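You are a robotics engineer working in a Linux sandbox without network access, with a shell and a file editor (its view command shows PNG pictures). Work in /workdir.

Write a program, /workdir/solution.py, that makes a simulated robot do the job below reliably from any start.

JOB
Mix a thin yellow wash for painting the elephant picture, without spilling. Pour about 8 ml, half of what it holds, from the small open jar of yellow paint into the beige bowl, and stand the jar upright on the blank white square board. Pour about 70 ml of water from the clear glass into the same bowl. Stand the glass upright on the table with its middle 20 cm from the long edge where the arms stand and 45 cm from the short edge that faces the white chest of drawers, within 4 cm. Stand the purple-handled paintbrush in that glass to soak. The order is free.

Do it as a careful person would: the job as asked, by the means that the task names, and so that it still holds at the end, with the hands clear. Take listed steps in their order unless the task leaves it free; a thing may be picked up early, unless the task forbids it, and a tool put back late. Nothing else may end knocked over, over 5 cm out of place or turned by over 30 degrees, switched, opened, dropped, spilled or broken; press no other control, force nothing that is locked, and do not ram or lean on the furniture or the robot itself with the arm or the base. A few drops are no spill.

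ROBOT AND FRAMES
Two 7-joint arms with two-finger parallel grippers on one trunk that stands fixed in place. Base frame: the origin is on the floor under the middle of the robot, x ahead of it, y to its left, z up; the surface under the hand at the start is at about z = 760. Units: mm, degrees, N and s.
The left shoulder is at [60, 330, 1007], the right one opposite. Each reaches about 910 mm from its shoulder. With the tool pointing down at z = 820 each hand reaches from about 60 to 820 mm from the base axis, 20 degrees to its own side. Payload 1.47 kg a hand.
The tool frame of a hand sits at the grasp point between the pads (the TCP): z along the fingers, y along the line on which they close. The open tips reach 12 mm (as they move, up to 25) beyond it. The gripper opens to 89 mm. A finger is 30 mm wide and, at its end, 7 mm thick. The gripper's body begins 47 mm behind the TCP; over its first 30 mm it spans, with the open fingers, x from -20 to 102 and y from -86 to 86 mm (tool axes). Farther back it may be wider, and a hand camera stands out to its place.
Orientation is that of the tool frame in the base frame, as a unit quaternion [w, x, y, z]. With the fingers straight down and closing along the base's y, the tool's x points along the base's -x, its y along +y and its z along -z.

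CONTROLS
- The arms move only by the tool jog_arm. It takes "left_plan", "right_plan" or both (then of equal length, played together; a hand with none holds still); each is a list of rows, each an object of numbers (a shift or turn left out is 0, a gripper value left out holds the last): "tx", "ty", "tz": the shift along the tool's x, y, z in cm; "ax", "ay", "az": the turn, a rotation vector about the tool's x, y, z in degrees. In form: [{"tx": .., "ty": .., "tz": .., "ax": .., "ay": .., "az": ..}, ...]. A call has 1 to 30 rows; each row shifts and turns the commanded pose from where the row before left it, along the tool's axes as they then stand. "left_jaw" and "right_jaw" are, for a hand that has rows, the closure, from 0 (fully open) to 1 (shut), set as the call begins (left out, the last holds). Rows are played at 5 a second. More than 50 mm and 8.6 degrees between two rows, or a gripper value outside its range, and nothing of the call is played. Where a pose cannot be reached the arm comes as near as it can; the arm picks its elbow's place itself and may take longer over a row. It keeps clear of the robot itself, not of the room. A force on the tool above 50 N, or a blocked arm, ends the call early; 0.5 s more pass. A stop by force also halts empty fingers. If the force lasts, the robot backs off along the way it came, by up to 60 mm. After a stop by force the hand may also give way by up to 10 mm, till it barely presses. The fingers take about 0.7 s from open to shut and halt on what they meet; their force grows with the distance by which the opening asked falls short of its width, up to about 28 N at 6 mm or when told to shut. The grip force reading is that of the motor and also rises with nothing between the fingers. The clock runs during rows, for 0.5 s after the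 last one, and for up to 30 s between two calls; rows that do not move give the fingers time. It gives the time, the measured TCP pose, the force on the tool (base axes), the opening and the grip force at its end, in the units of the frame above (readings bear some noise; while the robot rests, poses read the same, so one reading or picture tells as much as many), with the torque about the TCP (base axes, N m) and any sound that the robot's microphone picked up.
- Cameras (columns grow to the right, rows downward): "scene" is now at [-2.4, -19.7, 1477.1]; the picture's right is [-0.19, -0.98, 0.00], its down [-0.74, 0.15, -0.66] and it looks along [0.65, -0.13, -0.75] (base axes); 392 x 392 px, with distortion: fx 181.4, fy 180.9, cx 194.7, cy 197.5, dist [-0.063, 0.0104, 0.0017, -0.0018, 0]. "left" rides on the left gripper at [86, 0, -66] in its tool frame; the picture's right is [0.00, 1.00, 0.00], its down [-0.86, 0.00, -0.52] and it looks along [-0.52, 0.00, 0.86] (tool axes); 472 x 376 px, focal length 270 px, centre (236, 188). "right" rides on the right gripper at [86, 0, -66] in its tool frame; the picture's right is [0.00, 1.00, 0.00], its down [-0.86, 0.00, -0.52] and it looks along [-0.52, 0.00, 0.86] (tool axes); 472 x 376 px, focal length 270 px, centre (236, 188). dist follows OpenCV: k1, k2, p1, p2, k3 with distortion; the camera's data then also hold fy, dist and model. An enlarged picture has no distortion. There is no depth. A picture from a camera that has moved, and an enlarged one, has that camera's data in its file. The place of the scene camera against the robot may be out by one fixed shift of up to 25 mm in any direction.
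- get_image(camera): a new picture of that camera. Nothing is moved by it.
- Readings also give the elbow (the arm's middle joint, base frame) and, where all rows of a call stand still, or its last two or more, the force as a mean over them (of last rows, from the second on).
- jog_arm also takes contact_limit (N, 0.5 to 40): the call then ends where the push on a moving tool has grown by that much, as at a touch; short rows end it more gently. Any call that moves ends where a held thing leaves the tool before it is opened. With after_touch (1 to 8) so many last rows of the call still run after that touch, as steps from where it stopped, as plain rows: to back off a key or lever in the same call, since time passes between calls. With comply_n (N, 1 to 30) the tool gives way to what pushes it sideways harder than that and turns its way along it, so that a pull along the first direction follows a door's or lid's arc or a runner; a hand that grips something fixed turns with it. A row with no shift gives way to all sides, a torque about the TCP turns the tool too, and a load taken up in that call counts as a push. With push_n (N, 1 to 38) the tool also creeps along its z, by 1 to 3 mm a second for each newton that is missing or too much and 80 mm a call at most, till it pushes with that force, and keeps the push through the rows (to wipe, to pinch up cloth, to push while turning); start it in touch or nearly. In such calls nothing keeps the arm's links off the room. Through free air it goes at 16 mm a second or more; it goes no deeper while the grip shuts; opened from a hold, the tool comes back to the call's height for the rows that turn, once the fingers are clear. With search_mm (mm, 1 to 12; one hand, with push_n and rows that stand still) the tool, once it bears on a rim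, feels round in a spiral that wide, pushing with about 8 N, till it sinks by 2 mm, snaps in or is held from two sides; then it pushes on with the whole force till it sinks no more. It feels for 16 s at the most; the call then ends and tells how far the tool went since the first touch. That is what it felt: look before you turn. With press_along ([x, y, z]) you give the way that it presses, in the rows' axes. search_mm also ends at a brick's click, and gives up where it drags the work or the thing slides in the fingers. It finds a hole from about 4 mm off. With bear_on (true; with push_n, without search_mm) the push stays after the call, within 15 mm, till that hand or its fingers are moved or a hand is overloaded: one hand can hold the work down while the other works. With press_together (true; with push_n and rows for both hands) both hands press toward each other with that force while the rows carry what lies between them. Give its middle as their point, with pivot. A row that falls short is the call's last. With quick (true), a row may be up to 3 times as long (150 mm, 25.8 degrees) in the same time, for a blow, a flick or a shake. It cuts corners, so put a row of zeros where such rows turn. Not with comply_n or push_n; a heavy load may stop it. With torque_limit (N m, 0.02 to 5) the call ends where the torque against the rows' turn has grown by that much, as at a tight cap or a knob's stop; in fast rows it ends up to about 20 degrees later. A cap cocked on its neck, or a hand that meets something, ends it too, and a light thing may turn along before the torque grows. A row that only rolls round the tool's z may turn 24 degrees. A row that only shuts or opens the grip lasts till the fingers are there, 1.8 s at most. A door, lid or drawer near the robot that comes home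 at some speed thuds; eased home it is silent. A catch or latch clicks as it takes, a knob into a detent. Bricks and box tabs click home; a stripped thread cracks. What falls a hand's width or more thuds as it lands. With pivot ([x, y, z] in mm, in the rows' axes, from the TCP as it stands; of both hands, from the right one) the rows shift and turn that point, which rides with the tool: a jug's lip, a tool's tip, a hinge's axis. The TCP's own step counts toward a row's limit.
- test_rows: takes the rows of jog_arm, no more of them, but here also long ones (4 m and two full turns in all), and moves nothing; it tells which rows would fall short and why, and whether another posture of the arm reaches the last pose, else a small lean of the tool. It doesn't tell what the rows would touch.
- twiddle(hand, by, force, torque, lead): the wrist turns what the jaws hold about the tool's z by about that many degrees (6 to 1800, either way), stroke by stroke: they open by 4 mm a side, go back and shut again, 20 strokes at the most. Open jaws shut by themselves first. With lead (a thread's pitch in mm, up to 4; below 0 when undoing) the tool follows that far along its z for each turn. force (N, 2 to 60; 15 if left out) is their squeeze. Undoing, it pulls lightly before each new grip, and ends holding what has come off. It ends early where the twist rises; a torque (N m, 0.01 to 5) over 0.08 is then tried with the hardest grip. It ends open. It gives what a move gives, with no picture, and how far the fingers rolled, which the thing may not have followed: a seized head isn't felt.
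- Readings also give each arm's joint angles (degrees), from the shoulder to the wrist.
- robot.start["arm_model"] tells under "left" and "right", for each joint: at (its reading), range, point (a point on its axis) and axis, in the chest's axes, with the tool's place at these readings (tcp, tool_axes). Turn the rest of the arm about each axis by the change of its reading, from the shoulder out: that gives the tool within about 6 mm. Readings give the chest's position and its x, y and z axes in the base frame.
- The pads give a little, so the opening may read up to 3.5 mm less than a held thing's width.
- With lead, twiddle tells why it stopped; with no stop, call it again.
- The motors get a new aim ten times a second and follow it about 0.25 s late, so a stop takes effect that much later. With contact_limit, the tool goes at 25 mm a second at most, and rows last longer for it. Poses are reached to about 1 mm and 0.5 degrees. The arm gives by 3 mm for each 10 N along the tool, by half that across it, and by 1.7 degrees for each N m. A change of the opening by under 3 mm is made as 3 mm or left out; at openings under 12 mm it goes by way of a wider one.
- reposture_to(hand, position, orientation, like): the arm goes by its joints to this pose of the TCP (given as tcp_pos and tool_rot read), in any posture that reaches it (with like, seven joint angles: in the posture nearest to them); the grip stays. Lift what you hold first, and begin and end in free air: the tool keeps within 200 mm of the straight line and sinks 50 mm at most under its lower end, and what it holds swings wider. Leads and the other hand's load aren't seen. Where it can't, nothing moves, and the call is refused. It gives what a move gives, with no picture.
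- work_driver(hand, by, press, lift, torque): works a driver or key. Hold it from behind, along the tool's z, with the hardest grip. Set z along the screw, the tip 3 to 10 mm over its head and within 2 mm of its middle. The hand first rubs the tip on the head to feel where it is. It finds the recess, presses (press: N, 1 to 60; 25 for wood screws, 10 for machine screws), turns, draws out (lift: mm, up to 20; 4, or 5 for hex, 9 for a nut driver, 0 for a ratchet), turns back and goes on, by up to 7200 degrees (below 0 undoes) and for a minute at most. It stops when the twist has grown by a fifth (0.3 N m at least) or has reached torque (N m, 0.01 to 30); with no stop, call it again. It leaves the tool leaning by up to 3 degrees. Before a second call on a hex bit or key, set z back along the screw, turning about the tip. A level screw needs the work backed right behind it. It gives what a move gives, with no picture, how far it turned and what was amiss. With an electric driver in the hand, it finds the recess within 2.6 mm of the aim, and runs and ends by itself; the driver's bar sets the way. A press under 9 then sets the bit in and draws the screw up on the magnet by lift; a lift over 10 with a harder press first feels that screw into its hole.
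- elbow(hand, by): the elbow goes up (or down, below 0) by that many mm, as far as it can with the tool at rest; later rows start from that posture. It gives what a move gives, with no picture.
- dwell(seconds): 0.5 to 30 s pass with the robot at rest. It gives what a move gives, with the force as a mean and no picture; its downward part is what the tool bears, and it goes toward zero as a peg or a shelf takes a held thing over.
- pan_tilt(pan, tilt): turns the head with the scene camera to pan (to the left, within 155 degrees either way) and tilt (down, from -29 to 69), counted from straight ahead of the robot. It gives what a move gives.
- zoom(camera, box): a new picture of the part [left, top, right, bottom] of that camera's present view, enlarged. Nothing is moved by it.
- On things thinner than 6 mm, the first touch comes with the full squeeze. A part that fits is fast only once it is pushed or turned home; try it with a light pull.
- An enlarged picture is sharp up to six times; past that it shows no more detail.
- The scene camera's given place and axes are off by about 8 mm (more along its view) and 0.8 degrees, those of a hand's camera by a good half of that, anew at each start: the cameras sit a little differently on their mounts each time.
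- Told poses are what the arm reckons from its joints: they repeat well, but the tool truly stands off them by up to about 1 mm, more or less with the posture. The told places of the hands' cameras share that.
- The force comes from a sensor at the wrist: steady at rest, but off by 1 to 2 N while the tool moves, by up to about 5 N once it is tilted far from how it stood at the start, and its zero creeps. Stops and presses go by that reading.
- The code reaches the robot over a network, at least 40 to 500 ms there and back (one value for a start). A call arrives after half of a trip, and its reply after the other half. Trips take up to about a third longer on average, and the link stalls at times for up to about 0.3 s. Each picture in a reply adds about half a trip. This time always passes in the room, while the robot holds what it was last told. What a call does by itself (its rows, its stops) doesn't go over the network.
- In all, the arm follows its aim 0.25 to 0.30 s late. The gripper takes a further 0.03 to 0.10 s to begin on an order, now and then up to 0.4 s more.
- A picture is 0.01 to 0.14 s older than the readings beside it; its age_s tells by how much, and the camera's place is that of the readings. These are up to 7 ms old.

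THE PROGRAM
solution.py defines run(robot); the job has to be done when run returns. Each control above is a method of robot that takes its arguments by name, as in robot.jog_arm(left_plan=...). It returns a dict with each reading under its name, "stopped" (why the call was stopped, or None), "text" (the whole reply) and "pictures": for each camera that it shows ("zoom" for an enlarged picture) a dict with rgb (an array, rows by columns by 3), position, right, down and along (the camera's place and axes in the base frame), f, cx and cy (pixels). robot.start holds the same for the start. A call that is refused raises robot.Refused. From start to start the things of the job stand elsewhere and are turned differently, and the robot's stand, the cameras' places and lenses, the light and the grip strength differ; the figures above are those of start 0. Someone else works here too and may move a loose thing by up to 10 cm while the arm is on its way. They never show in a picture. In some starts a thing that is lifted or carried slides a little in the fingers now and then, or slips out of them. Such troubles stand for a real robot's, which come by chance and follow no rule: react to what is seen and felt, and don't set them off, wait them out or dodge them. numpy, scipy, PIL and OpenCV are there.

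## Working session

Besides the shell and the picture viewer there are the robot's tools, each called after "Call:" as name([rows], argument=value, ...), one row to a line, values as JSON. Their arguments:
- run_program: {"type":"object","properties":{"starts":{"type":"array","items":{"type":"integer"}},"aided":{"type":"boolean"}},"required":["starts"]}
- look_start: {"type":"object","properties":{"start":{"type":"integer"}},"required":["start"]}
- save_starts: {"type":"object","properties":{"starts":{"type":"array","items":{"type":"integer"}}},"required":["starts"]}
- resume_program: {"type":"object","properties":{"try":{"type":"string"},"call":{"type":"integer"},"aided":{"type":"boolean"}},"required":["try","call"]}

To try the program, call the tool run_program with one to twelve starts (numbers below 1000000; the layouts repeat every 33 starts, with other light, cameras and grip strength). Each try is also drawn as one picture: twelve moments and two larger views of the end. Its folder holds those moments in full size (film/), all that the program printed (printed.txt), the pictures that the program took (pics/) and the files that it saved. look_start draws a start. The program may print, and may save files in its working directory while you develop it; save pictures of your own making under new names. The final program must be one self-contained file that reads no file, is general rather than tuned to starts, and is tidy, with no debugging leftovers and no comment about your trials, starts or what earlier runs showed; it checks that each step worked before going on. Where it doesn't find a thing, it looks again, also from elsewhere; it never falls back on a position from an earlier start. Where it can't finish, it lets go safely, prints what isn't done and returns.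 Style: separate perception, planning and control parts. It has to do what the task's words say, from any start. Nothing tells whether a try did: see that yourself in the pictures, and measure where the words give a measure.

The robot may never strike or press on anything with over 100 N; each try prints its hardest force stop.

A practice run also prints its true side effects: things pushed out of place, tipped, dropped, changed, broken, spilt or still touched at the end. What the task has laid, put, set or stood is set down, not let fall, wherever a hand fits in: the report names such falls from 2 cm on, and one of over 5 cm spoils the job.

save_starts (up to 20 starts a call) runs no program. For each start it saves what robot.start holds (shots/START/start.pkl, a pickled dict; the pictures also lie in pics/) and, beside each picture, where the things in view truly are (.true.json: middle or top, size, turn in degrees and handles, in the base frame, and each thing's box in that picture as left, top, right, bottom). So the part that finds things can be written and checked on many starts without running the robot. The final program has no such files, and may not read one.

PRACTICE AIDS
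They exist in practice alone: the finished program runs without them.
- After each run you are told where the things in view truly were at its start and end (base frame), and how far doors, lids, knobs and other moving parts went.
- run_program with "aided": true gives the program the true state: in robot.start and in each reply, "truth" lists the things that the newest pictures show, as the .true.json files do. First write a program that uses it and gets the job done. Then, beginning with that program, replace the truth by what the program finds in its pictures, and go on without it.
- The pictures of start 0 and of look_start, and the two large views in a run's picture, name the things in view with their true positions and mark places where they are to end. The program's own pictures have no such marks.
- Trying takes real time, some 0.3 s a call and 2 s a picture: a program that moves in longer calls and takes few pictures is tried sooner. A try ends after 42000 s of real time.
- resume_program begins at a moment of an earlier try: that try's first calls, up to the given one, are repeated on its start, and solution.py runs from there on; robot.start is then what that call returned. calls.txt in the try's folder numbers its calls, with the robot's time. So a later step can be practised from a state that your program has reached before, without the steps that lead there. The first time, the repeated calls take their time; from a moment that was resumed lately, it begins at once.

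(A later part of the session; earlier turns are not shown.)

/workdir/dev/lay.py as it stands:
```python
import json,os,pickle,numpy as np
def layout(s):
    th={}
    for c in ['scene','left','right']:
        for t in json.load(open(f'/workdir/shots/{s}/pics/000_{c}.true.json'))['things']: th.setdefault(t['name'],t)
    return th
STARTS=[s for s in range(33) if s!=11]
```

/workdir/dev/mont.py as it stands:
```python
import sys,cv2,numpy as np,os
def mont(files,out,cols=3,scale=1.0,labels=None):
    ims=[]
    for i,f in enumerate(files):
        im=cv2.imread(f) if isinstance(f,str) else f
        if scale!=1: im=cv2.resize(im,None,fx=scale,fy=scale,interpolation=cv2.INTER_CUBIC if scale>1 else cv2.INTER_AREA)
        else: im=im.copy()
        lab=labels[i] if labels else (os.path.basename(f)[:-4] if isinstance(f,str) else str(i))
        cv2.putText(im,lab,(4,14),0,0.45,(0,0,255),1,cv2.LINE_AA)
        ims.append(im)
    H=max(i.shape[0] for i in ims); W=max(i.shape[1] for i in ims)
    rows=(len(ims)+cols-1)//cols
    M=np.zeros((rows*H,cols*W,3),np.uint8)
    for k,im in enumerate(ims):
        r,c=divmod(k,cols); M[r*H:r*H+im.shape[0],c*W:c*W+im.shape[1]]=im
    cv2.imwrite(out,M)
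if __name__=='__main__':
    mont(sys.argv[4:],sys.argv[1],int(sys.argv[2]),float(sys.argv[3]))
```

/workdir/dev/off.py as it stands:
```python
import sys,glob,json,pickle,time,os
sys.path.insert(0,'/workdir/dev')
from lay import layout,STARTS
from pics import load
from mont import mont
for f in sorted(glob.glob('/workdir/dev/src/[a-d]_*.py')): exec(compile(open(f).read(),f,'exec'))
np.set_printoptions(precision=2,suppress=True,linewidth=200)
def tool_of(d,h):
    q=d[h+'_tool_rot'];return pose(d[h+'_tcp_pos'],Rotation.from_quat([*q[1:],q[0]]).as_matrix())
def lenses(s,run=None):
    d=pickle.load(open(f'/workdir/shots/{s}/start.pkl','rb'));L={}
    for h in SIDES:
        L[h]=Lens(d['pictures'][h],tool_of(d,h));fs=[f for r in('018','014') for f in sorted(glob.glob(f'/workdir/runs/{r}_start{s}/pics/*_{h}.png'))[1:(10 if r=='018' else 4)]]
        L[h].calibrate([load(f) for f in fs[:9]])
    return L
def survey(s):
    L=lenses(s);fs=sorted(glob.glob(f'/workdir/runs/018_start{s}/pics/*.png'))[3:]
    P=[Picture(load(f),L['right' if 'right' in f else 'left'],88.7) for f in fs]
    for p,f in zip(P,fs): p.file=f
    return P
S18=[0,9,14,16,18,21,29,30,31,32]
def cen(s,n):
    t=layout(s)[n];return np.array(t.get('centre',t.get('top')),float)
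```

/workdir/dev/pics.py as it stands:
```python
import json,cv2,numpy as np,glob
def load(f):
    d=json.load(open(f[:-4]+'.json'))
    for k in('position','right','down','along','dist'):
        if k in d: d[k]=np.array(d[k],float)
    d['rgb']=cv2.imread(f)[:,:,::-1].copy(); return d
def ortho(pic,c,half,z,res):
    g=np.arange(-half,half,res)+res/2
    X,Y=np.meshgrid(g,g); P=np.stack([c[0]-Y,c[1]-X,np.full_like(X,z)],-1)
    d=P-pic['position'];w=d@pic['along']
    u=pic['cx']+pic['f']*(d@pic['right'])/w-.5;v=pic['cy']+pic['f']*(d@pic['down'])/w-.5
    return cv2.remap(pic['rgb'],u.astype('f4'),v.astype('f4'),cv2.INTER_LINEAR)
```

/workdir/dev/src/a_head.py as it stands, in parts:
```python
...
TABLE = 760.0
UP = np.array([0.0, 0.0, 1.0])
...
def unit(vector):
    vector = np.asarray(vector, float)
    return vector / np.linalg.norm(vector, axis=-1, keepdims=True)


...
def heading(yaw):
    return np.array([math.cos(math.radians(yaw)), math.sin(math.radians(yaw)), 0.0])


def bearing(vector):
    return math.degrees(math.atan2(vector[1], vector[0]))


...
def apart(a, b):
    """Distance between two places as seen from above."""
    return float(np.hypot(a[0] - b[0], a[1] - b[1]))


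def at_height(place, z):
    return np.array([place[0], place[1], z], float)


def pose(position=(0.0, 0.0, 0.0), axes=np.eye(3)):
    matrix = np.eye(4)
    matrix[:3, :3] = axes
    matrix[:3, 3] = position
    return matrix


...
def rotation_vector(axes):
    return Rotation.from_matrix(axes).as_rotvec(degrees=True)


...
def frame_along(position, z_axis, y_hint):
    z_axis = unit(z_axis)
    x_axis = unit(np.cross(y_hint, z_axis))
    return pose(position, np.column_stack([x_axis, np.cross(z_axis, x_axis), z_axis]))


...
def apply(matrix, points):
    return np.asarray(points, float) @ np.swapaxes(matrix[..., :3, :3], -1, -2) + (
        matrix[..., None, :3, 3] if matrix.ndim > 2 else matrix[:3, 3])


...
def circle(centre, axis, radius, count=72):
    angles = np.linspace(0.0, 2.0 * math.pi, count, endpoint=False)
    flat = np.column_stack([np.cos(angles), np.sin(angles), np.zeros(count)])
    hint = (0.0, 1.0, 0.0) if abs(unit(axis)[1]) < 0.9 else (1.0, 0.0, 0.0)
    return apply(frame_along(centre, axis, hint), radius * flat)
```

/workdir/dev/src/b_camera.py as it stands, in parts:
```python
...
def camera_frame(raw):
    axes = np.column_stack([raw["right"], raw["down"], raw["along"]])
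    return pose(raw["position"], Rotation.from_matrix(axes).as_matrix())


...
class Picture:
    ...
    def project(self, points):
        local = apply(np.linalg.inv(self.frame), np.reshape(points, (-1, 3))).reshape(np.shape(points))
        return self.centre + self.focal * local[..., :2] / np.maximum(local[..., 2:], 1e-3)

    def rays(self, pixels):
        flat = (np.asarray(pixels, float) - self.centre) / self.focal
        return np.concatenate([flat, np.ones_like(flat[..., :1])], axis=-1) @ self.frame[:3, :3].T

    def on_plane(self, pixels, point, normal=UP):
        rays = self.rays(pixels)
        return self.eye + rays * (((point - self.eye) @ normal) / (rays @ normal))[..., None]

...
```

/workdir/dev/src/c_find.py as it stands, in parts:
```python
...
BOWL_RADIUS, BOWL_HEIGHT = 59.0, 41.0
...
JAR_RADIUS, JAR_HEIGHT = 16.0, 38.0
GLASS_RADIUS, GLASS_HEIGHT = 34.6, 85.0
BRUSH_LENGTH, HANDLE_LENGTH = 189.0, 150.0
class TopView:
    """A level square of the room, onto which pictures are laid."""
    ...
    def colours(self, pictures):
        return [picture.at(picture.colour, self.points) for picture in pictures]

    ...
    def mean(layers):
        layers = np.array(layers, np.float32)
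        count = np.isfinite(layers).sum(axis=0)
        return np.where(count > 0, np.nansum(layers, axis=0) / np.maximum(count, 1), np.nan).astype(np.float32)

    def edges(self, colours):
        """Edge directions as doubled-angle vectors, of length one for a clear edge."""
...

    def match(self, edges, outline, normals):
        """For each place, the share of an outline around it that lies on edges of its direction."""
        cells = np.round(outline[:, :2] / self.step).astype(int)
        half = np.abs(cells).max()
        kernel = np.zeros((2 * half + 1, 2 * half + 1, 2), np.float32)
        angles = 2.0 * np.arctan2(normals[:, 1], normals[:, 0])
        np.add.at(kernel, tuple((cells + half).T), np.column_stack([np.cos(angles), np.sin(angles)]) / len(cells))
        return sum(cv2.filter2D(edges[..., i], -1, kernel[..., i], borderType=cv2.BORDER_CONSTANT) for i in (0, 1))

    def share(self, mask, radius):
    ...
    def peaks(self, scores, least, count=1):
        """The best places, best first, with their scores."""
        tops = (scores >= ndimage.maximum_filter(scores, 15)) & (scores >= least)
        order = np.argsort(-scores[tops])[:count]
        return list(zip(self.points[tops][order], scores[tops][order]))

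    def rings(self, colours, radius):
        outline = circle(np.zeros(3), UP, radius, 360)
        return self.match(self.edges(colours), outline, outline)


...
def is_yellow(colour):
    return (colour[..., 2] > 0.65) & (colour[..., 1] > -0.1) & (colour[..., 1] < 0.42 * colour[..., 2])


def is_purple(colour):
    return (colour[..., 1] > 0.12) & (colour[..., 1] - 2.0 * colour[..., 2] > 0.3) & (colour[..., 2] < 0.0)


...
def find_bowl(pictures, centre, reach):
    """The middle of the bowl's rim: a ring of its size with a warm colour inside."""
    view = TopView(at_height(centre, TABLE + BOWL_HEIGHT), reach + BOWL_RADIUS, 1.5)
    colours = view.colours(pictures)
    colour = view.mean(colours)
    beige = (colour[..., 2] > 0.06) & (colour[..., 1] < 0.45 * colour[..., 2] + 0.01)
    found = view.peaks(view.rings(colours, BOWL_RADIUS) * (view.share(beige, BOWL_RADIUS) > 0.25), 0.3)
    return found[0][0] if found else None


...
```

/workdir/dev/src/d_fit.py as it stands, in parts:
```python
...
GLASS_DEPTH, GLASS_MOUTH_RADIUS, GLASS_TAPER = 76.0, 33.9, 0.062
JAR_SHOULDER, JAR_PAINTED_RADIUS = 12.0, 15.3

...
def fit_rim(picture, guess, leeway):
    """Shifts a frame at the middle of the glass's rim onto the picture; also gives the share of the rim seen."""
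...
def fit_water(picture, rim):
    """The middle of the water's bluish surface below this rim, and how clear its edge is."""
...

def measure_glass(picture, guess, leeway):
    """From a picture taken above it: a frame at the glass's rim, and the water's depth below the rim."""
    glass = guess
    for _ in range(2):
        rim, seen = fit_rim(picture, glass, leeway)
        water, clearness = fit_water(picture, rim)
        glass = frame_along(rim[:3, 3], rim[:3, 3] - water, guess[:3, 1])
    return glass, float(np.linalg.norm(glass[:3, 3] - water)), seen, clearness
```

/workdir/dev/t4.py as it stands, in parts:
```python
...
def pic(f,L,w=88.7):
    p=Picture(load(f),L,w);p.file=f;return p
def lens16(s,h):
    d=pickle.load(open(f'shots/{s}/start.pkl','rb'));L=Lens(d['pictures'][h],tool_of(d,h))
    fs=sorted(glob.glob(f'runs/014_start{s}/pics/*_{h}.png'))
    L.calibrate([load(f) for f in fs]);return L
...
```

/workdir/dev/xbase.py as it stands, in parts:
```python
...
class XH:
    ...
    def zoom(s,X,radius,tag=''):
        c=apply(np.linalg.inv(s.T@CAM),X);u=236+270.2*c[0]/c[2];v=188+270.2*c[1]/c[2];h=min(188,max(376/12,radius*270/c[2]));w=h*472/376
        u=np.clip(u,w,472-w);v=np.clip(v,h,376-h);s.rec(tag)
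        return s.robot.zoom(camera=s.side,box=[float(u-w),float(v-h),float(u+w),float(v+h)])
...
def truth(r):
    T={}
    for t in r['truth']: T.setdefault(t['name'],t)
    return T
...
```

View /workdir/dev/v.png

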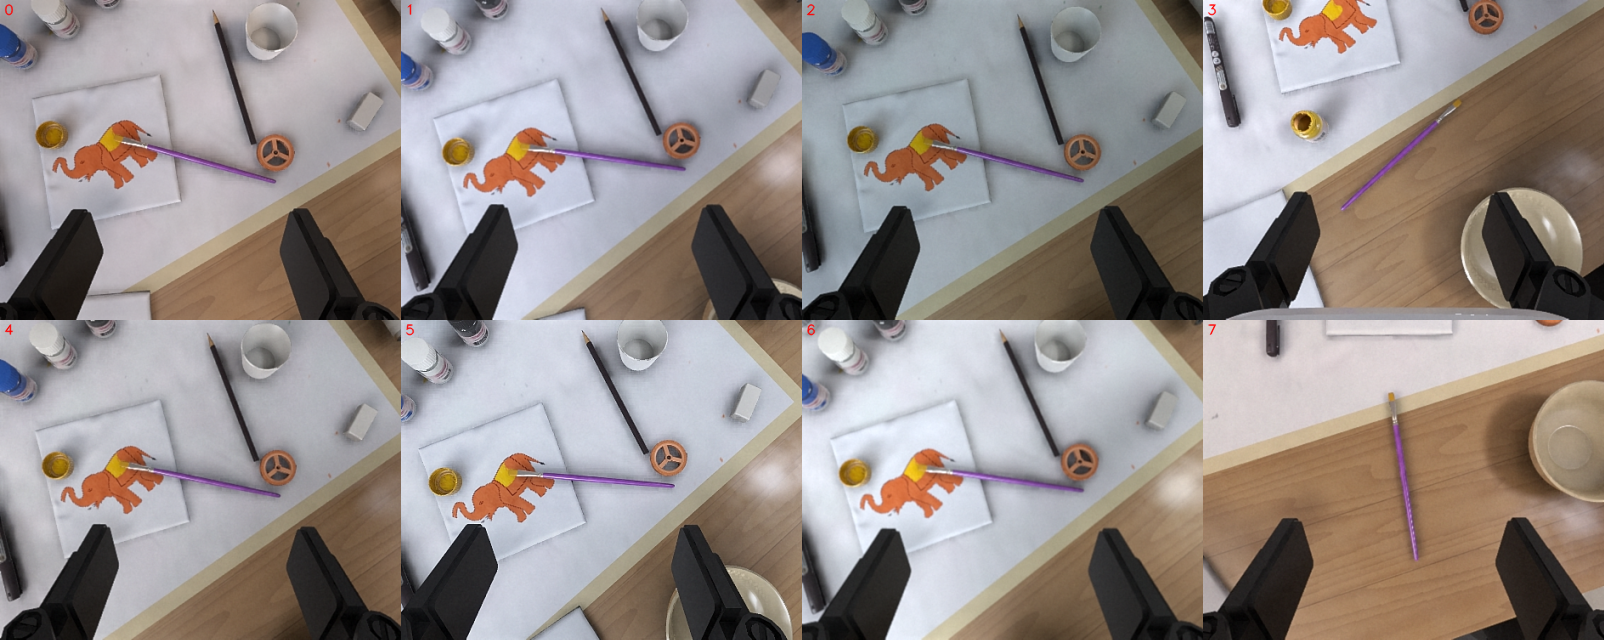

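```bash
cd /workdir; python3 - <<'E'
import re
p='dev/src/c_find.py';s=open(p).read()
s=s.replace("GLASS_RADIUS, GLASS_HEIGHT = 34.6, 85.0","GLASS_RADIUS, GLASS_HEIGHT = 34.5, 85.0")
s=s.replace('''def is_purple(colour):''','''def is_brown(colour):
    return (colour[..., 1] > 0.35) & (colour[..., 2] > 0.6)


def is_purple(colour):''')
s+='''

def find_glass(pictures, centre, reach):
    """The middle of the glass's rim: a thin dark ring of its size with something bluish inside."""
    view = TopView(at_height(centre, TABLE + GLASS_HEIGHT), reach + GLASS_RADIUS, 1.0)
    outline = circle(np.zeros(3), UP, 1.0, 200)
    layers = []
    for colour in view.colours(pictures):
        light = cv2.GaussianBlur(colour[..., 0], (3, 3), 0.6)
        layers.append(np.minimum(cv2.morphologyEx(light, cv2.MORPH_BLACKHAT, np.ones((7, 7))), 0.2) / 0.2)
    lines = np.nan_to_num(view.mean(layers))[..., None]
    rim, inner, outer = (view.trace(lines, (GLASS_RADIUS + shift) * outline, np.ones((len(outline), 1)))
                         for shift in (0.0, -5.0, 5.0))
    found = view.peaks(rim - np.maximum(inner, outer), 0.0, 3)
    return found


def find_handle(pictures, plane, reach):
    """The ends of the brush's purple handle on this plane, the thick end last."""
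    points = np.vstack([picture.on_plane(np.argwhere(is_purple(picture.colour))[:, ::-1], plane[:3, 3], plane[:3, 2])
                        for picture in pictures])
    flat = apply(np.linalg.inv(plane), points)[:, :2]
    flat = flat[np.linalg.norm(flat, axis=1) < reach + HANDLE_LENGTH / 2.0]
    cells = 2.0 * np.unique(np.round(flat / 2.0), axis=0)
    if len(cells) < 50:
        return None
    lines = []
    for yaw in np.arange(0.0, 180.0, 1.0):
        across = np.sort(cells @ heading(yaw)[:2])
        counts = np.searchsorted(across, across + 5.0) - np.arange(len(across))
        lines.append((counts.max(), yaw, across[counts.argmax()] + 2.5))
    _, yaw, offset = max(lines)
    flat = flat[np.abs(flat @ heading(yaw)[:2] - offset) < 6.0]
    along = flat @ heading(yaw + 90.0)[:2]
    marks = np.unique(np.round(along))
    first = marks[np.argmax(np.searchsorted(marks, marks + HANDLE_LENGTH + 12.0) - np.arange(len(marks)))]
    flat = flat[(along > first - 1.0) & (along < first + HANDLE_LENGTH + 13.0)]
    middle = flat.mean(axis=0)
    direction = np.linalg.svd(flat - middle, full_matrices=False)[2][0]
    along = (flat - middle) @ direction
    ends = np.array(sorted((along.min(), along.max()), key=abs, reverse=True))
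    if len(np.unique(np.round(along / 5.0))) * 5.0 < 0.6 * HANDLE_LENGTH:
        return None
    return apply(plane, np.column_stack([middle + ends[:, None] * direction, np.zeros(2)])), ends
'''
s=s.replace('''    def match(self, edges, outline, normals):
        """For each place, the share of an outline around it that lies on edges of its direction."""
        cells = np.round(outline[:, :2] / self.step).astype(int)
        half = np.abs(cells).max()
        kernel = np.zeros((2 * half + 1, 2 * half + 1, 2), np.float32)
        angles = 2.0 * np.arctan2(normals[:, 1], normals[:, 0])
        np.add.at(kernel, tuple((cells + half).T), np.column_stack([np.cos(angles), np.sin(angles)]) / len(cells))
        return sum(cv2.filter2D(edges[..., i], -1, kernel[..., i], borderType=cv2.BORDER_CONSTANT) for i in (0, 1))
''','''    def trace(self, layers, outline, weights):
        """For each place, the weighted mean of the layers along an outline around it."""
        cells = np.round(outline[:, :2] / self.step).astype(int)
        half = np.abs(cells).max()
        kernel = np.zeros((2 * half + 1, 2 * half + 1, weights.shape[1]), np.float32)
        np.add.at(kernel, tuple((cells + half).T), weights / len(cells))
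        return sum(cv2.filter2D(layers[..., i], -1, kernel[..., i], borderType=cv2.BORDER_CONSTANT)
                   for i in range(weights.shape[1]))

    def match(self, edges, outline, normals):
        """For each place, the share of an outline around it that lies on edges of its direction."""
        angles = 2.0 * np.arctan2(normals[:, 1], normals[:, 0])
        return self.trace(edges, outline, np.column_stack([np.cos(angles), np.sin(angles)]))
''')
open(p,'w').write(s)
E
cat > dev/t6.py <<'E'
exec(open('/workdir/dev/off.py').read())
for s in S18:
    P=survey(s);t=time.time();Q=P[1:19]
    c=cen(s,'rinsing glass');G=find_glass(Q,(600,50),520);t1=time.time()-t
    b=cen(s,'flat paintbrush');out=[]
    for pp,pl,r in((Q,pose((600,50,765)),600),([P[21]],pose(at_height(b,765)),120)):
        h=find_handle(pp,pl,r)
        if h is None: out.append(None);continue
        e,al=h;d=unit(e[1]-e[0]);out.append(((e[0]+94.5*d-b)[:2].round(1).tolist(),round(bearing(d)),al.round().tolist()))
    print(s,[((g-c)[:2].round().tolist(),round(float(sc),2)) for g,sc in G],'%.1f'%t1,out,layout(s)['flat paintbrush'].get('turn'))
E
python3 dev/t6.py
```

```text
0 [([-2.0, 0.0], 0.51), ([-16.0, -358.0], 0.17), ([-626.0, 648.0], 0.14)] 1.3 [([-4.0, -4.0], 45, [80.0, -80.0]), ([-1.3, 1.7], 45, [78.0, -72.0])] None
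9 [([-2.0, -2.0], 0.45), ([12.0, -148.0], 0.15), ([202.0, -188.0], 0.15)] 1.3 [([-0.7, -4.0], 45, [84.0, -74.0]), ([-2.2, -3.5], 45, [77.0, -72.0])] None
14 [([-6.0, 0.0], 0.25), ([-118.0, -90.0], 0.13), ([-4.0, -110.0], 0.13)] 1.4 [([-2.5, -1.6], 45, [82.0, -75.0]), ([-3.5, 0.2], 45, [79.0, -71.0])] None
16 [([4.0, 2.0], 0.35), ([26.0, -160.0], 0.14), ([-568.0, 692.0], 0.11)] 1.3 [([1.8, 5.4], -80, [-91.0, 67.0]), ([4.6, 2.0], -79, [-77.0, 72.0])] None
18 [([-8.0, 2.0], 0.18), ([-54.0, -106.0], 0.16), ([96.0, -180.0], 0.16)] 1.2 [([4.1, -0.3], 45, [85.0, -65.0]), ([4.0, 1.4], 45, [78.0, -72.0])] None
21 [([-320.0, 938.0], 4.536865395649324e+20), ([-328.0, 946.0], 4.4151735597494016e+20), ([-334.0, 932.0], 4.022460375930136e+20)] 1.1 [([-25.6, -26.4], -135, [-76.0, 76.0]), ([-1.8, 5.7], 45, [77.0, -72.0])] None
29 [([0.0, 2.0], 0.52), ([2.0, -178.0], 0.16), ([190.0, -218.0], 0.14)] 1.3 [([1.2, 0.7], 45, [84.0, -73.0]), ([0.2, 2.7], 45, [77.0, -72.0])] None
30 [([4.0, -4.0], 0.32), ([100.0, -218.0], 0.15), ([54.0, 458.0], 0.15)] 1.3 [([0.9, -1.3], -10, [81.0, -74.0]), ([3.0, -3.8], -9, [78.0, -73.0])] None
31 [([-2.0, -2.0], 0.36), ([-8.0, -212.0], 0.13), ([94.0, -242.0], 0.11)] 1.1 [([-3.1, -3.4], -6, [81.0, -78.0]), ([5.0, -3.3], -6, [80.0, -70.0])] None
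32 [([2.0, -0.0], 0.75), ([22.0, -118.0], 0.14), ([-128.0, 954.0], 0.13)] 1.2 [([1.8, 0.1], -10, [82.0, -70.0]), ([-1.6, -1.8], -9, [76.0, -72.0])] None/workdir/dev/src/c_find.py:201: RuntimeWarning: overflow encountered in divide
  layers.append(np.minimum(cv2.morphologyEx(light, cv2.MORPH_BLACKHAT, np.ones((7, 7))), 0.2) / 0.2)
```

```bash
cd /workdir; cat > dev/t6.py <<'E'
exec(open('/workdir/dev/off.py').read())
def fg(pictures, centre, reach):
    view = TopView(at_height(centre, TABLE + GLASS_HEIGHT), reach + GLASS_RADIUS, 1.5)
    outline = circle(np.zeros(3), UP, 1.0, 200);A=[];B=[]
    for colour in view.colours(pictures):
        ok=np.where(np.isfinite(colour[...,0]),1,np.nan)
        light = np.nan_to_num(colour[..., 0])
        lines=(np.minimum(cv2.morphologyEx(light, cv2.MORPH_BLACKHAT, np.ones((5, 5))), 0.12) / 0.12)[...,None]*(light>0)[...,None]
        rim, inner, outer = (view.trace(lines, (GLASS_RADIUS + shift) * outline, np.ones((len(outline), 1))) for shift in (0.0, -5.0, 5.0))
        A.append(ndimage.maximum_filter(rim-(inner+outer)/2,5)*ok)
        B.append(ndimage.maximum_filter(view.rings([colour],GLASS_RADIUS),5)*ok)
    A,B=np.nan_to_num(view.mean(A)),np.nan_to_num(view.mean(B))
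    def top(S):
        o=[]
        for g,sc in view.peaks(S,0,200):
            if all(apart(g,x)>20 for x,_ in o):o.append((g,sc))
        return o[:2]
    return top(A),top(B),top(A+B)
for s in S18:
    P=survey(s);t=time.time();Q=P[2:19:3]
    c=cen(s,'rinsing glass');G=fg(Q,(600,50),520);t1=time.time()-t
    print(s,[[((g-c)[:2].round().astype(int).tolist(),round(float(sc),2)) for g,sc in x] for x in G],'%.1f'%t1)
E
python3 dev/t6.py
```

```text
0 [[([-1, 0], 0.72), ([-13, -356], 0.29)], [([144, 90], 0.92), ([0, 4], 0.82)], [([-1, 0], 1.53), ([144, 90], 1.1)]] 1.2
9 [[([-4, -6], 0.7), ([81, -28], 0.33)], [([0, -6], 0.72), ([147, 89], 0.64)], [([0, -6], 1.42), ([-24, 653], 0.81)]] 1.2
14 [[([-3, -2], 0.65), ([-108, -90], 0.32)], [([24, 156], 0.74), ([-2, -2], 0.57)], [([-3, 0], 1.2), ([22, 150], 0.9)]] 1.1
16 [[([4, 2], 0.78), ([96, -39], 0.33)], [([156, 86], 0.84), ([7, 3], 0.79)], [([4, 2], 1.57), ([160, 86], 1.02)]] 1.1
18 [[([-1, -2], 0.33), ([-42, -106], 0.31)], [([89, 133], 0.76), ([-528, 295], 0.52)], [([90, 133], 0.91), ([59, -136], 0.78)]] 1.0
21 [[([1, 2], 0.74), ([10, -114], 0.27)], [([138, 103], 0.92), ([1, 4], 0.69)], [([1, 2], 1.43), ([138, 103], 1.12)]] 1.1
29 [[([0, 4], 0.76), ([-36, 630], 0.31)], [([130, 56], 0.72), ([-2, 2], 0.71)], [([-2, 5], 1.46), ([132, 65], 0.86)]] 1.0
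30 [[([4, -2], 0.74), ([52, -70], 0.32)], [([-22, -376], 0.58), ([4, -4], 0.58)], [([4, -2], 1.31), ([-24, -380], 0.88)]] 1.1
31 [[([2, -4], 0.75), ([62, -94], 0.32)], [([3, -2], 0.75), ([135, 31], 0.66)], [([2, -2], 1.5), ([132, 36], 0.84)]] 1.1
32 [[([0, -2], 0.79), ([93, 8], 0.47)], [([6, 4], 0.79), ([156, 95], 0.71)], [([3, -1], 1.58), ([93, 6], 1.0)]] 1.0
```

```bash
cd /workdir; python3 - <<'E'
p='dev/src/c_find.py';s=open(p).read()
a=s.index('def find_glass');b=s.index('def find_handle')
s=s[:a]+'''def find_glasses(pictures, centre, reach):
    """Places where the glass's rim may be, best first: thin dark rings of its size, cooler in colour inside."""
    view = TopView(at_height(centre, TABLE + GLASS_HEIGHT), reach + GLASS_RADIUS, 1.5)
    outline, weights = circle(np.zeros(3), UP, 1.0, 200), np.ones((200, 1))
    scores = []
    for colour in view.colours(pictures):
        light, redness = np.nan_to_num(colour[..., 0]), np.nan_to_num(colour[..., 1:2])
        lines = np.minimum(cv2.morphologyEx(light, cv2.MORPH_BLACKHAT, np.ones((5, 5))) / 0.12, light > 0)[..., None]
        rim, inner, outer = (view.trace(lines, (GLASS_RADIUS + shift) * outline, weights) for shift in (0, -5, 5))
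        coolness = view.trace(redness, 50.0 * outline, weights) - view.trace(redness, 15.0 * outline, weights)
        score = ndimage.maximum_filter(rim - (inner + outer) / 2.0, 5) + np.clip(5.0 * coolness, 0.0, 0.15)
        scores.append(np.where(light > 0, score, np.nan))
    return view.peaks(np.nan_to_num(view.mean(scores)), 0.3, 4)


'''+s[b:]
s=s.replace('''np.zeros(2)])), ends
''','''np.zeros(2)]))
''')
s=s.replace('''        """The best places, best first, with their scores."""
        tops = (scores >= ndimage.maximum_filter(scores, 15)) & (scores >= least)
        order = np.argsort(-scores[tops])[:count]
        return list(zip(self.points[tops][order], scores[tops][order]))
''','''        """The best places, best first."""
        tops = (scores >= ndimage.maximum_filter(scores, 15)) & (scores >= least)
        places = []
        for place in self.points[tops][np.argsort(-scores[tops])]:
            if len(places) < count and all(apart(place, other) > 30.0 for other in places):
                places.append(place)
        return places
''').replace("found[0][0] if found","found[0] if found")
open(p,'w').write(s)
p='dev/src/d_fit.py';s=open(p).read()
a=s.index('def measure_glass')
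s=s[:a]+'''def measure_glass(picture, guess, leeway, least_seen):
    """From a picture taken above it: a frame at the glass's rim and the water's level below it, or None."""
    glass = guess
    for _ in range(2):
        rim, seen = fit_rim(picture, glass, leeway)
        water, clearness = fit_water(picture, rim)
        glass = frame_along(rim[:3, 3], rim[:3, 3] - water, guess[:3, 1])
    if seen < least_seen or clearness < 0.45:
        return None
    return glass, float(np.linalg.norm(glass[:3, 3] - water))


def patches(mask, least):
    """The pixels of each connected patch of a mask, with its holes filled."""
    labels, _ = ndimage.label(ndimage.binary_fill_holes(mask))
    sizes = np.bincount(labels.ravel())
    return [np.argwhere(labels == label)[:, ::-1] for label in np.flatnonzero(sizes >= least) if label]


def measure_jar(picture, guess, reach):
    """The middle of the jar's mouth, a brown disc in a yellow ring; its size tells how far away it is."""
    mouths = []
    for pixels in patches(ndimage.binary_opening(is_brown(picture.colour)), 20):
        middle = pixels.mean(axis=0)
        ray = unit(picture.rays(middle))
        spread = picture.on_plane(pixels, picture.eye + ray, ray)
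        wide, narrow = 2.0 * np.linalg.svd(spread - spread.mean(axis=0))[1][:2] / math.sqrt(len(pixels))
        mouth = picture.eye + ray * JAR_MOUTH_RADIUS / wide
        ring = picture.at(picture.colour, circle(mouth, ray, JAR_MOUTH_RADIUS + 1.8))
        off = mouth - guess
        if (narrow > 0.7 * wide and is_yellow(ring).mean() > 0.35 and np.linalg.norm(np.cross(off, ray)) < reach
                and abs(off @ ray) < 15.0 + 0.15 * np.linalg.norm(guess - picture.eye)):
            mouths.append(mouth)
    return min(mouths, key=lambda mouth: np.linalg.norm(mouth - guess), default=None)


def measure_paint(picture, bowl):
    """The paint in the bowl, from the area of its pool."""
    view = TopView(at_height(bowl, TABLE + BOWL_FLOOR), 0.8 * BOWL_RADIUS, 0.4)
    inside = np.linalg.norm(view.points[..., :2] - bowl[:2], axis=-1) < 0.8 * BOWL_RADIUS
    pools = patches(is_yellow(view.colours([picture])[0]) & inside, 20)
    return sum(map(len, pools)) * view.step ** 2 * PAINT_POOL_DEPTH / 1000.0
'''
s=s.replace("JAR_SHOULDER, JAR_PAINTED_RADIUS = 12.0, 15.3","JAR_MOUTH_RADIUS = 9.9\nBOWL_FLOOR, PAINT_POOL_DEPTH = 8.0, 4.0")
s=s.replace("np.linalg.svd(spread - spread.mean(axis=0))[1][:2]","np.linalg.svd(spread - spread.mean(axis=0), compute_uv=False)[:2]")
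open(p,'w').write(s)
E
cat > dev/t6.py <<'E'
src=open('/workdir/dev/t4.py').read().split("if __name__")[0];exec(src)
for s in S18:
    P=survey(s);Q=P[2:19:3];c=cen(s,'rinsing glass');j=at_height(cen(s,'paint jar'),798)
    r=lambda m:None if m is None else (m-j).round(1).tolist()
    print(s,[(g-c)[:2].round().tolist() for g in find_glasses(Q,(600,50),520)],[r(measure_jar(p,j,150)) for p in (P[19],P[20])])
for s in [0,1,2,3,4,14,16,18]:
    L=lens16(s,'left');z=sorted(glob.glob(f'runs/014_start{s}/pics/*zoom.png'));j=at_height(cen(s,'paint jar'),798)
    p=pic(z[4],L,31.5);m=measure_jar(p,apply(p.tool,(8,0,3)),30);q=pic(z[5],L,31.5)
    print(s,[r(measure_jar(pic(f,L),j,150)) for f in z[2:4]],apply(np.linalg.inv(p.tool),m),'paint %.1f'%measure_paint(q,q.on_plane(np.argwhere(is_yellow(q.colour)).mean(0)[::-1],768*UP)))
d=pickle.load(open('shots/0/start.pkl','rb'));m=d['arm_model']['left'];print(np.array(m['at']),np.array(m['range']).T,np.array(m['point']),np.array(m['axis']),m['tcp'],sep='\n')
E
python3 dev/t6.py
```

```text
0 [[-1.0, -1.0], [-480.0, 149.0], [80.0, 18.0], [-86.0, 563.0]] [[-2.2, 0.3, -25.5], [-1.4, 0.8, -12.0]]
9 [[0.0, -6.0], [-21.0, 656.0], [206.0, -202.0], [81.0, -28.0]] [[-1.0, -5.9, -28.1], [-1.4, -5.5, -11.4]]
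14 [[-3.0, 2.0], [-706.0, 486.0], [-153.0, 714.0], [-696.0, 25.0]] [[-3.2, -3.9, -30.9], [-2.6, -3.1, -12.8]]
16 [[2.0, 2.0], [-8.0, 648.0], [96.0, -40.0], [-34.0, 664.0]] [[1.2, 4.5, -20.3], [1.6, 4.6, -12.2]]
18 [[-1.0, -4.0], [-638.0, 278.0], [-86.0, 706.0], [-646.0, 534.0]] [[0.7, 1.0, -24.3], [1.4, 1.7, -10.4]]
21 [[-2.0, -2.0], [-582.0, 354.0], [-582.0, 122.0], [142.0, 102.0]] [[-5.9, 2.5, -21.3], [-5.2, 2.4, -17.0]]
29 [[2.0, 0.0], [-34.0, 632.0], [-106.0, 623.0], [195.0, -229.0]] [[-0.9, 1.5, -32.0], [-1.2, 1.6, -15.2]]
30 [[2.0, -2.0], [-50.0, 616.0], [60.0, -14.0], [52.0, -70.0]] [[3.7, -4.4, -20.6], [3.3, -4.2, -8.4]]
31 [[2.0, -5.0], [-596.0, 364.0], [-40.0, 586.0], [-596.0, 140.0]] [[3.5, -2.6, -25.2], [4.3, -2.4, -14.4]]
32 [[-2.0, -4.0], [100.0, 5.0], [-10.0, 688.0], [-80.0, 684.0]] [[-2.6, -3.3, -25.9], [-1.8, -3.1, -14.6]]
0 [[0.5, 1.6, -16.7], [18.1, 2.6, -30.1]] [ 4.14 -0.04  7.87] paint 10.5
1 [[10.5, -2.7, -16.0], [23.9, -4.0, -23.7]] [3.12 0.38 9.4 ] paint 9.2
2 [[4.8, -2.8, -11.5], [13.6, -3.6, -16.6]] [ 5.13 -0.11  6.55] paint 9.5
3 [[1.1, -5.7, -18.4], [11.7, -6.2, -22.0]] [-10.88   0.28  19.41] paint 10.0
4 [[5.8, -4.2, -10.6], [15.7, -6.3, -17.4]] [ 7.23 -0.23  5.58] paint 10.0
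14 [[0.1, -1.9, -19.8], [18.0, -2.4, -33.2]] [ 3.72 -0.07  6.88] paint 10.4
16 [[7.1, 2.4, -15.6], [17.4, -0.9, -21.2]] [4.88 0.15 7.5 ] paint 10.6
18 [[6.0, -0.6, -16.4], [17.2, -4.2, -22.2]] [4.89 0.18 7.16] paint 10.4
[-44.96 -14.35  -1.98 108.05  -0.42  86.46 133.5 ]
[[-175. -116. -175.   -3. -175.  -95. -175.]
 [ 175.  118.  175.  181.  175.  178.  175.]]
[[ 60.  330.    0. ]
 [ 60.  330.    0. ]
 [  8.6 278.7 283.9]
 [ 43.3 315.9 296.9]
 [280.  569.3 352.1]
 [280.  569.3 352.1]
 [331.9 624.5 254.8]]
[[ 0.    0.   -1.  ]
 [-0.71  0.71  0.  ]
 [ 0.18  0.18 -0.97]
 [-0.73  0.68 -0.01]
 [-0.68 -0.73  0.06]
 [-0.73  0.68 -0.  ]
 [ 0.    0.    1.  ]]
[331.7, 624.0, 105.0]
```

```bash
cd /workdir; sed -i 's/JAR_MOUTH_RADIUS = 9.9/JAR_MOUTH_RADIUS = 9.25/' dev/src/d_fit.py; cat > dev/t6.py <<'E'
src=open('/workdir/dev/t4.py').read().split("if __name__")[0];exec(src)
for s in S18:
    T=json.load(open(f'runs/018_start{s}/truth.json'));P=survey(s);L=lenses(s)['left']
    j=at_height(cen(s,'paint jar'),798);m=measure_jar(P[20],j,50);m=P[20].on_plane(P[20].project(m),j)
    off=np.linalg.inv(NOMINAL_MOUNT)@L.mount;o2=np.linalg.inv(NOMINAL_MOUNT)@L.told
    print(s,T['paint jar']['centre'],cen(s,'paint jar'),(m-j)[:2],'tool',P[20].tool[:3,:3].T@(m-j),'mount',off[:3,3],rotation_vector(off[:3,:3]),'told',o2[:3,3],rotation_vector(o2[:3,:3]))
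E
python3 dev/t6.py
```

```text
0 [664.0, 386.0, 779.0] [664. 386. 779.] [-0.7   1.23] tool [ 0.36 -1.33  0.35] mount [ 4.93 -0.82  1.88] [-0.09 -0.11  0.19] told [-0.54 -1.51 -1.64] [-0.07  0.02  0.08]
9 [854.0, 72.0, 779.0] [854.  72. 779.] [-1.73 -5.28] tool [-0.85  5.36 -1.18] mount [-1.67  0.97 -0.35] [ 0.11 -0.01 -0.07] told [-1.93 -1.41 -1.28] [ 0.03 -0.03  0.01]
14 [710.0, 338.0, 779.0] [710. 338. 779.] [-2.06 -2.46] tool [-2.26  0.24 -2.26] mount [-0.91  0.3  -2.75] [ 0.34 -0.2   0.02] told [-0.6  -1.98 -1.55] [ 0.03 -0.05  0.01]
16 [520.0, 163.0, 779.0] [520. 163. 779.] [1.97 4.72] tool [ 2.65 -3.44  2.69] mount [ 0.9   5.29 -8.88] [ 0.07  0.17 -0.13] told [ 2.4  -0.53  0.5 ] [ 0.01 -0.   -0.03]
18 [578.0, 153.0, 779.0] [578. 153. 779.] [1.91 2.14] tool [ 1.88 -1.09  1.88] mount [-2.34 -0.53 -4.37] [-0.07  0.28 -0.73] told [1.03 1.16 0.  ] [-0.02 -0.05 -0.11]
21 [739.0, 169.0, 779.0] [739. 169. 779.] [-3.97  2.36] tool [-1.51 -4.1  -1.51] mount [ 7.67  0.61 -0.18] [-0.13  0.34 -0.27] told [ 1.   -2.34 -2.12] [-0.03  0.04 -0.06]
29 [870.0, 21.0, 779.0] [870.  21. 779.] [-1.67  1.68] tool [-1.05 -1.5  -1.5 ] mount [1.17 0.1  2.04] [0.29 0.13 0.01] told [ 1.14 -1.53 -1.19] [-0.03  0.04  0.03]
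30 [783.0, 14.0, 779.0] [783.  14. 779.] [ 2.94 -4.11] tool [2.02 3.63 2.89] mount [-0.84  4.75  5.24] [0.04 0.22 0.14] told [-2.    0.94  0.26] [ 0.    0.07 -0.04]
31 [478.0, 237.0, 779.0] [478. 237. 779.] [ 5.04 -1.97] tool [2.3  4.36 2.25] mount [ 0.56  0.11 -3.74] [0.01 0.15 0.2 ] told [-1.8   1.52  0.25] [ 0.06 -0.02 -0.  ]
32 [516.0, 52.0, 779.0] [516.  52. 779.] [-0.75 -2.83] tool [-1.    2.56 -1.  ] mount [-0.23 -0.6   2.46] [ 0.08  0.13 -0.4 ] told [-1.6  -1.32 -1.5 ] [-0.04  0.06  0.02]
```

```bash
cd /workdir; cat > dev/t6.py <<'E'
src=open('/workdir/dev/t4.py').read().split("if __name__")[0];exec(src)
for s in S18:
    P=survey(s);log=json.load(open(f'runs/018_start{s}/log.json'))['left'];T=np.array([l['T'] for l in log if l['tag']=='jarzoom'][0])
    a=load(f'runs/018_start{s}/pics/000_left.png');b=load(f'shots/{s}/pics/000_left.png')
    q=np.array([l['q'] for l in log if l['tag']=='jarzoom'][0])
    print(s,a['position']-b['position'],(np.linalg.inv(T)@P[20].tool)[:3,3],q)
E
python3 dev/t6.py; ls runs/018_start9; tail -12 runs/018_start9/calls.txt
```

```text
0 [0. 0. 0.] [-2.38 -0.48 -0.71] [  4.6  19.4  -2.5 114.7 -68.7  36.3 107.5]
9 [0. 0. 0.] [-2.46  3.66 -1.67] [ 24.3  57.  -12.9  66.1 -47.4   6.9  64.3]
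14 [0. 0. 0.] [-3.34 -0.26 -1.37] [ 10.8  26.5  -4.8 104.7 -63.7  36.5 102.1]
16 [0. 0. 0.] [ 3.   -3.46  1.33] [ 26.8   0.8   3.2 138.2 -75.   37.2 116.4]
18 [0. 0. 0.] [ 2.72 -1.34  0.99] [ 26.6  10.1   0.9 127.  -73.3  36.7 113.2]
21 [0. 0. 0.] [-3.79 -3.81 -0.95] [ 25.1  34.8  -6.   92.6 -58.   37.5  95.9]
29 [0. 0. 0.] [-2.24 -2.99 -1.62] [ 25.4  65.8 -10.1  51.6 -35.2  12.3  50.8]
30 [0. 0. 0.] [1.85 2.97 1.25] [ 32.2  47.8 -16.4  79.  -71.4   3.2  88.4]
31 [0. 0. 0.] [2.25 4.4  0.55] [ 22.6 -10.1   1.6 149.8 -74.2  37.4 117.5]
32 [0. 0. 0.] [-2.83  2.83 -1.02] [ 37.4   8.1   2.9 129.4 -73.4  37.1 113.9]
calls.txt
film
film.png
log.json
pics
printed.txt
solution.py
truth.json
39 59.3 s jog_arm
40 59.6 s get_image
41 63.9 s jog_arm
42 67.0 s reposture_to
43 69.5 s jog_arm
44 70.1 s get_image
45 70.6 s zoom
46 73.2 s jog_arm
47 75.7 s reposture_to
48 76.1 s get_image
49 80.0 s reposture_to
50 80.4 s get_image
```

```bash
cd /workdir; cat > dev/t6.py <<'E'
src=open('/workdir/dev/t4.py').read().split("if __name__")[0];exec(src)
for s in (9,31):
    log=json.load(open(f'runs/018_start{s}/log.json'))['left'];fs=[f for f in sorted(glob.glob(f'runs/018_start{s}/pics/*.png'))[3:] if 'right' not in f]
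    d=pickle.load(open(f'shots/{s}/start.pkl','rb'))
    for tag,T,raw in [('start',tool_of(d,'left'),d['pictures']['left'])]+[(l['tag'],np.array(l['T']),load(f)) for l,f in list(zip(log,fs))[7:]]:
        F=camera_frame(raw);N=T@NOMINAL_MOUNT
        print(s,tag,'base',F[:3,3]-N[:3,3],rotation_vector(F[:3,:3]@N[:3,:3].T),'cam',(np.linalg.inv(N)@F)[:3,3],rotation_vector(N[:3,:3].T@F[:3,:3]))
E
python3 dev/t6.py
```

```text
9 start base [-1.87 -1.93  0.37] [-0.02  0.03 -0.03] cam [-1.93 -1.41 -1.28] [ 0.03 -0.03  0.01]
9 survey base [-1.6  -1.74  0.82] [-0.15  0.06 -0.14] cam [ 1.73  1.47 -1.05] [-0.06  0.17  0.12]
9 survey base [-1.73 -1.98  0.51] [-0.07  0.06 -0.15] cam [ 1.98  1.65 -0.74] [-0.06  0.09  0.14]
9 jarhover base [-1.83 -1.43  0.59] [-0.11  0.12 -0.03] cam [ 1.52  1.37 -1.25] [-0.11  0.12 -0.02]
9 jarzoom base [-1.83 -1.33  0.69] [-0.11  0.11 -0.03] cam [ 1.42  1.33 -1.34] [-0.11  0.12 -0.02]
9 brush base [-1.97 -2.22  0.36] [-0.05 -0.01 -0.11] cam [ 2.96  0.2  -0.39] [0.04 0.05 0.11]
9 board base [-1.5  -1.62  0.08] [-0.16  0.   -0.21] cam [-0.67  2.02 -0.58] [-0.15  0.12  0.19]
31 start base [ 1.43 -1.8   0.57] [-0.02  0.06 -0.01] cam [-1.8   1.52  0.25] [ 0.06 -0.02 -0.  ]
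31 survey base [ 1.3  -1.68  0.67] [-0.32  0.11 -0.1 ] cam [ 1.68 -1.38 -0.48] [-0.11  0.33  0.06]
31 survey base [ 2.1  -2.06  0.47] [-0.08  0.09 -0.07] cam [ 2.06 -2.14 -0.17] [-0.09  0.09  0.06]
31 jarhover base [ 1.97 -1.82  0.45] [-0.04  0.01 -0.  ] cam [ 2.59 -0.78 -0.28] [-0.03  0.03 -0.01]
31 jarzoom base [ 1.97 -1.72  0.55] [-0.05  0.01  0.  ] cam [ 2.5  -0.86 -0.37] [-0.04  0.03 -0.01]
31 brush base [ 1.89 -1.56  0.34] [-0.1   0.04 -0.11] cam [ 1.4  -2.03 -0.17] [-0.03  0.12  0.1 ]
31 board base [ 2.19 -2.18  0.42] [-0.06  0.03 -0.03] cam [ 1.68  2.42 -1.02] [-0.05 -0.04  0.04]
```

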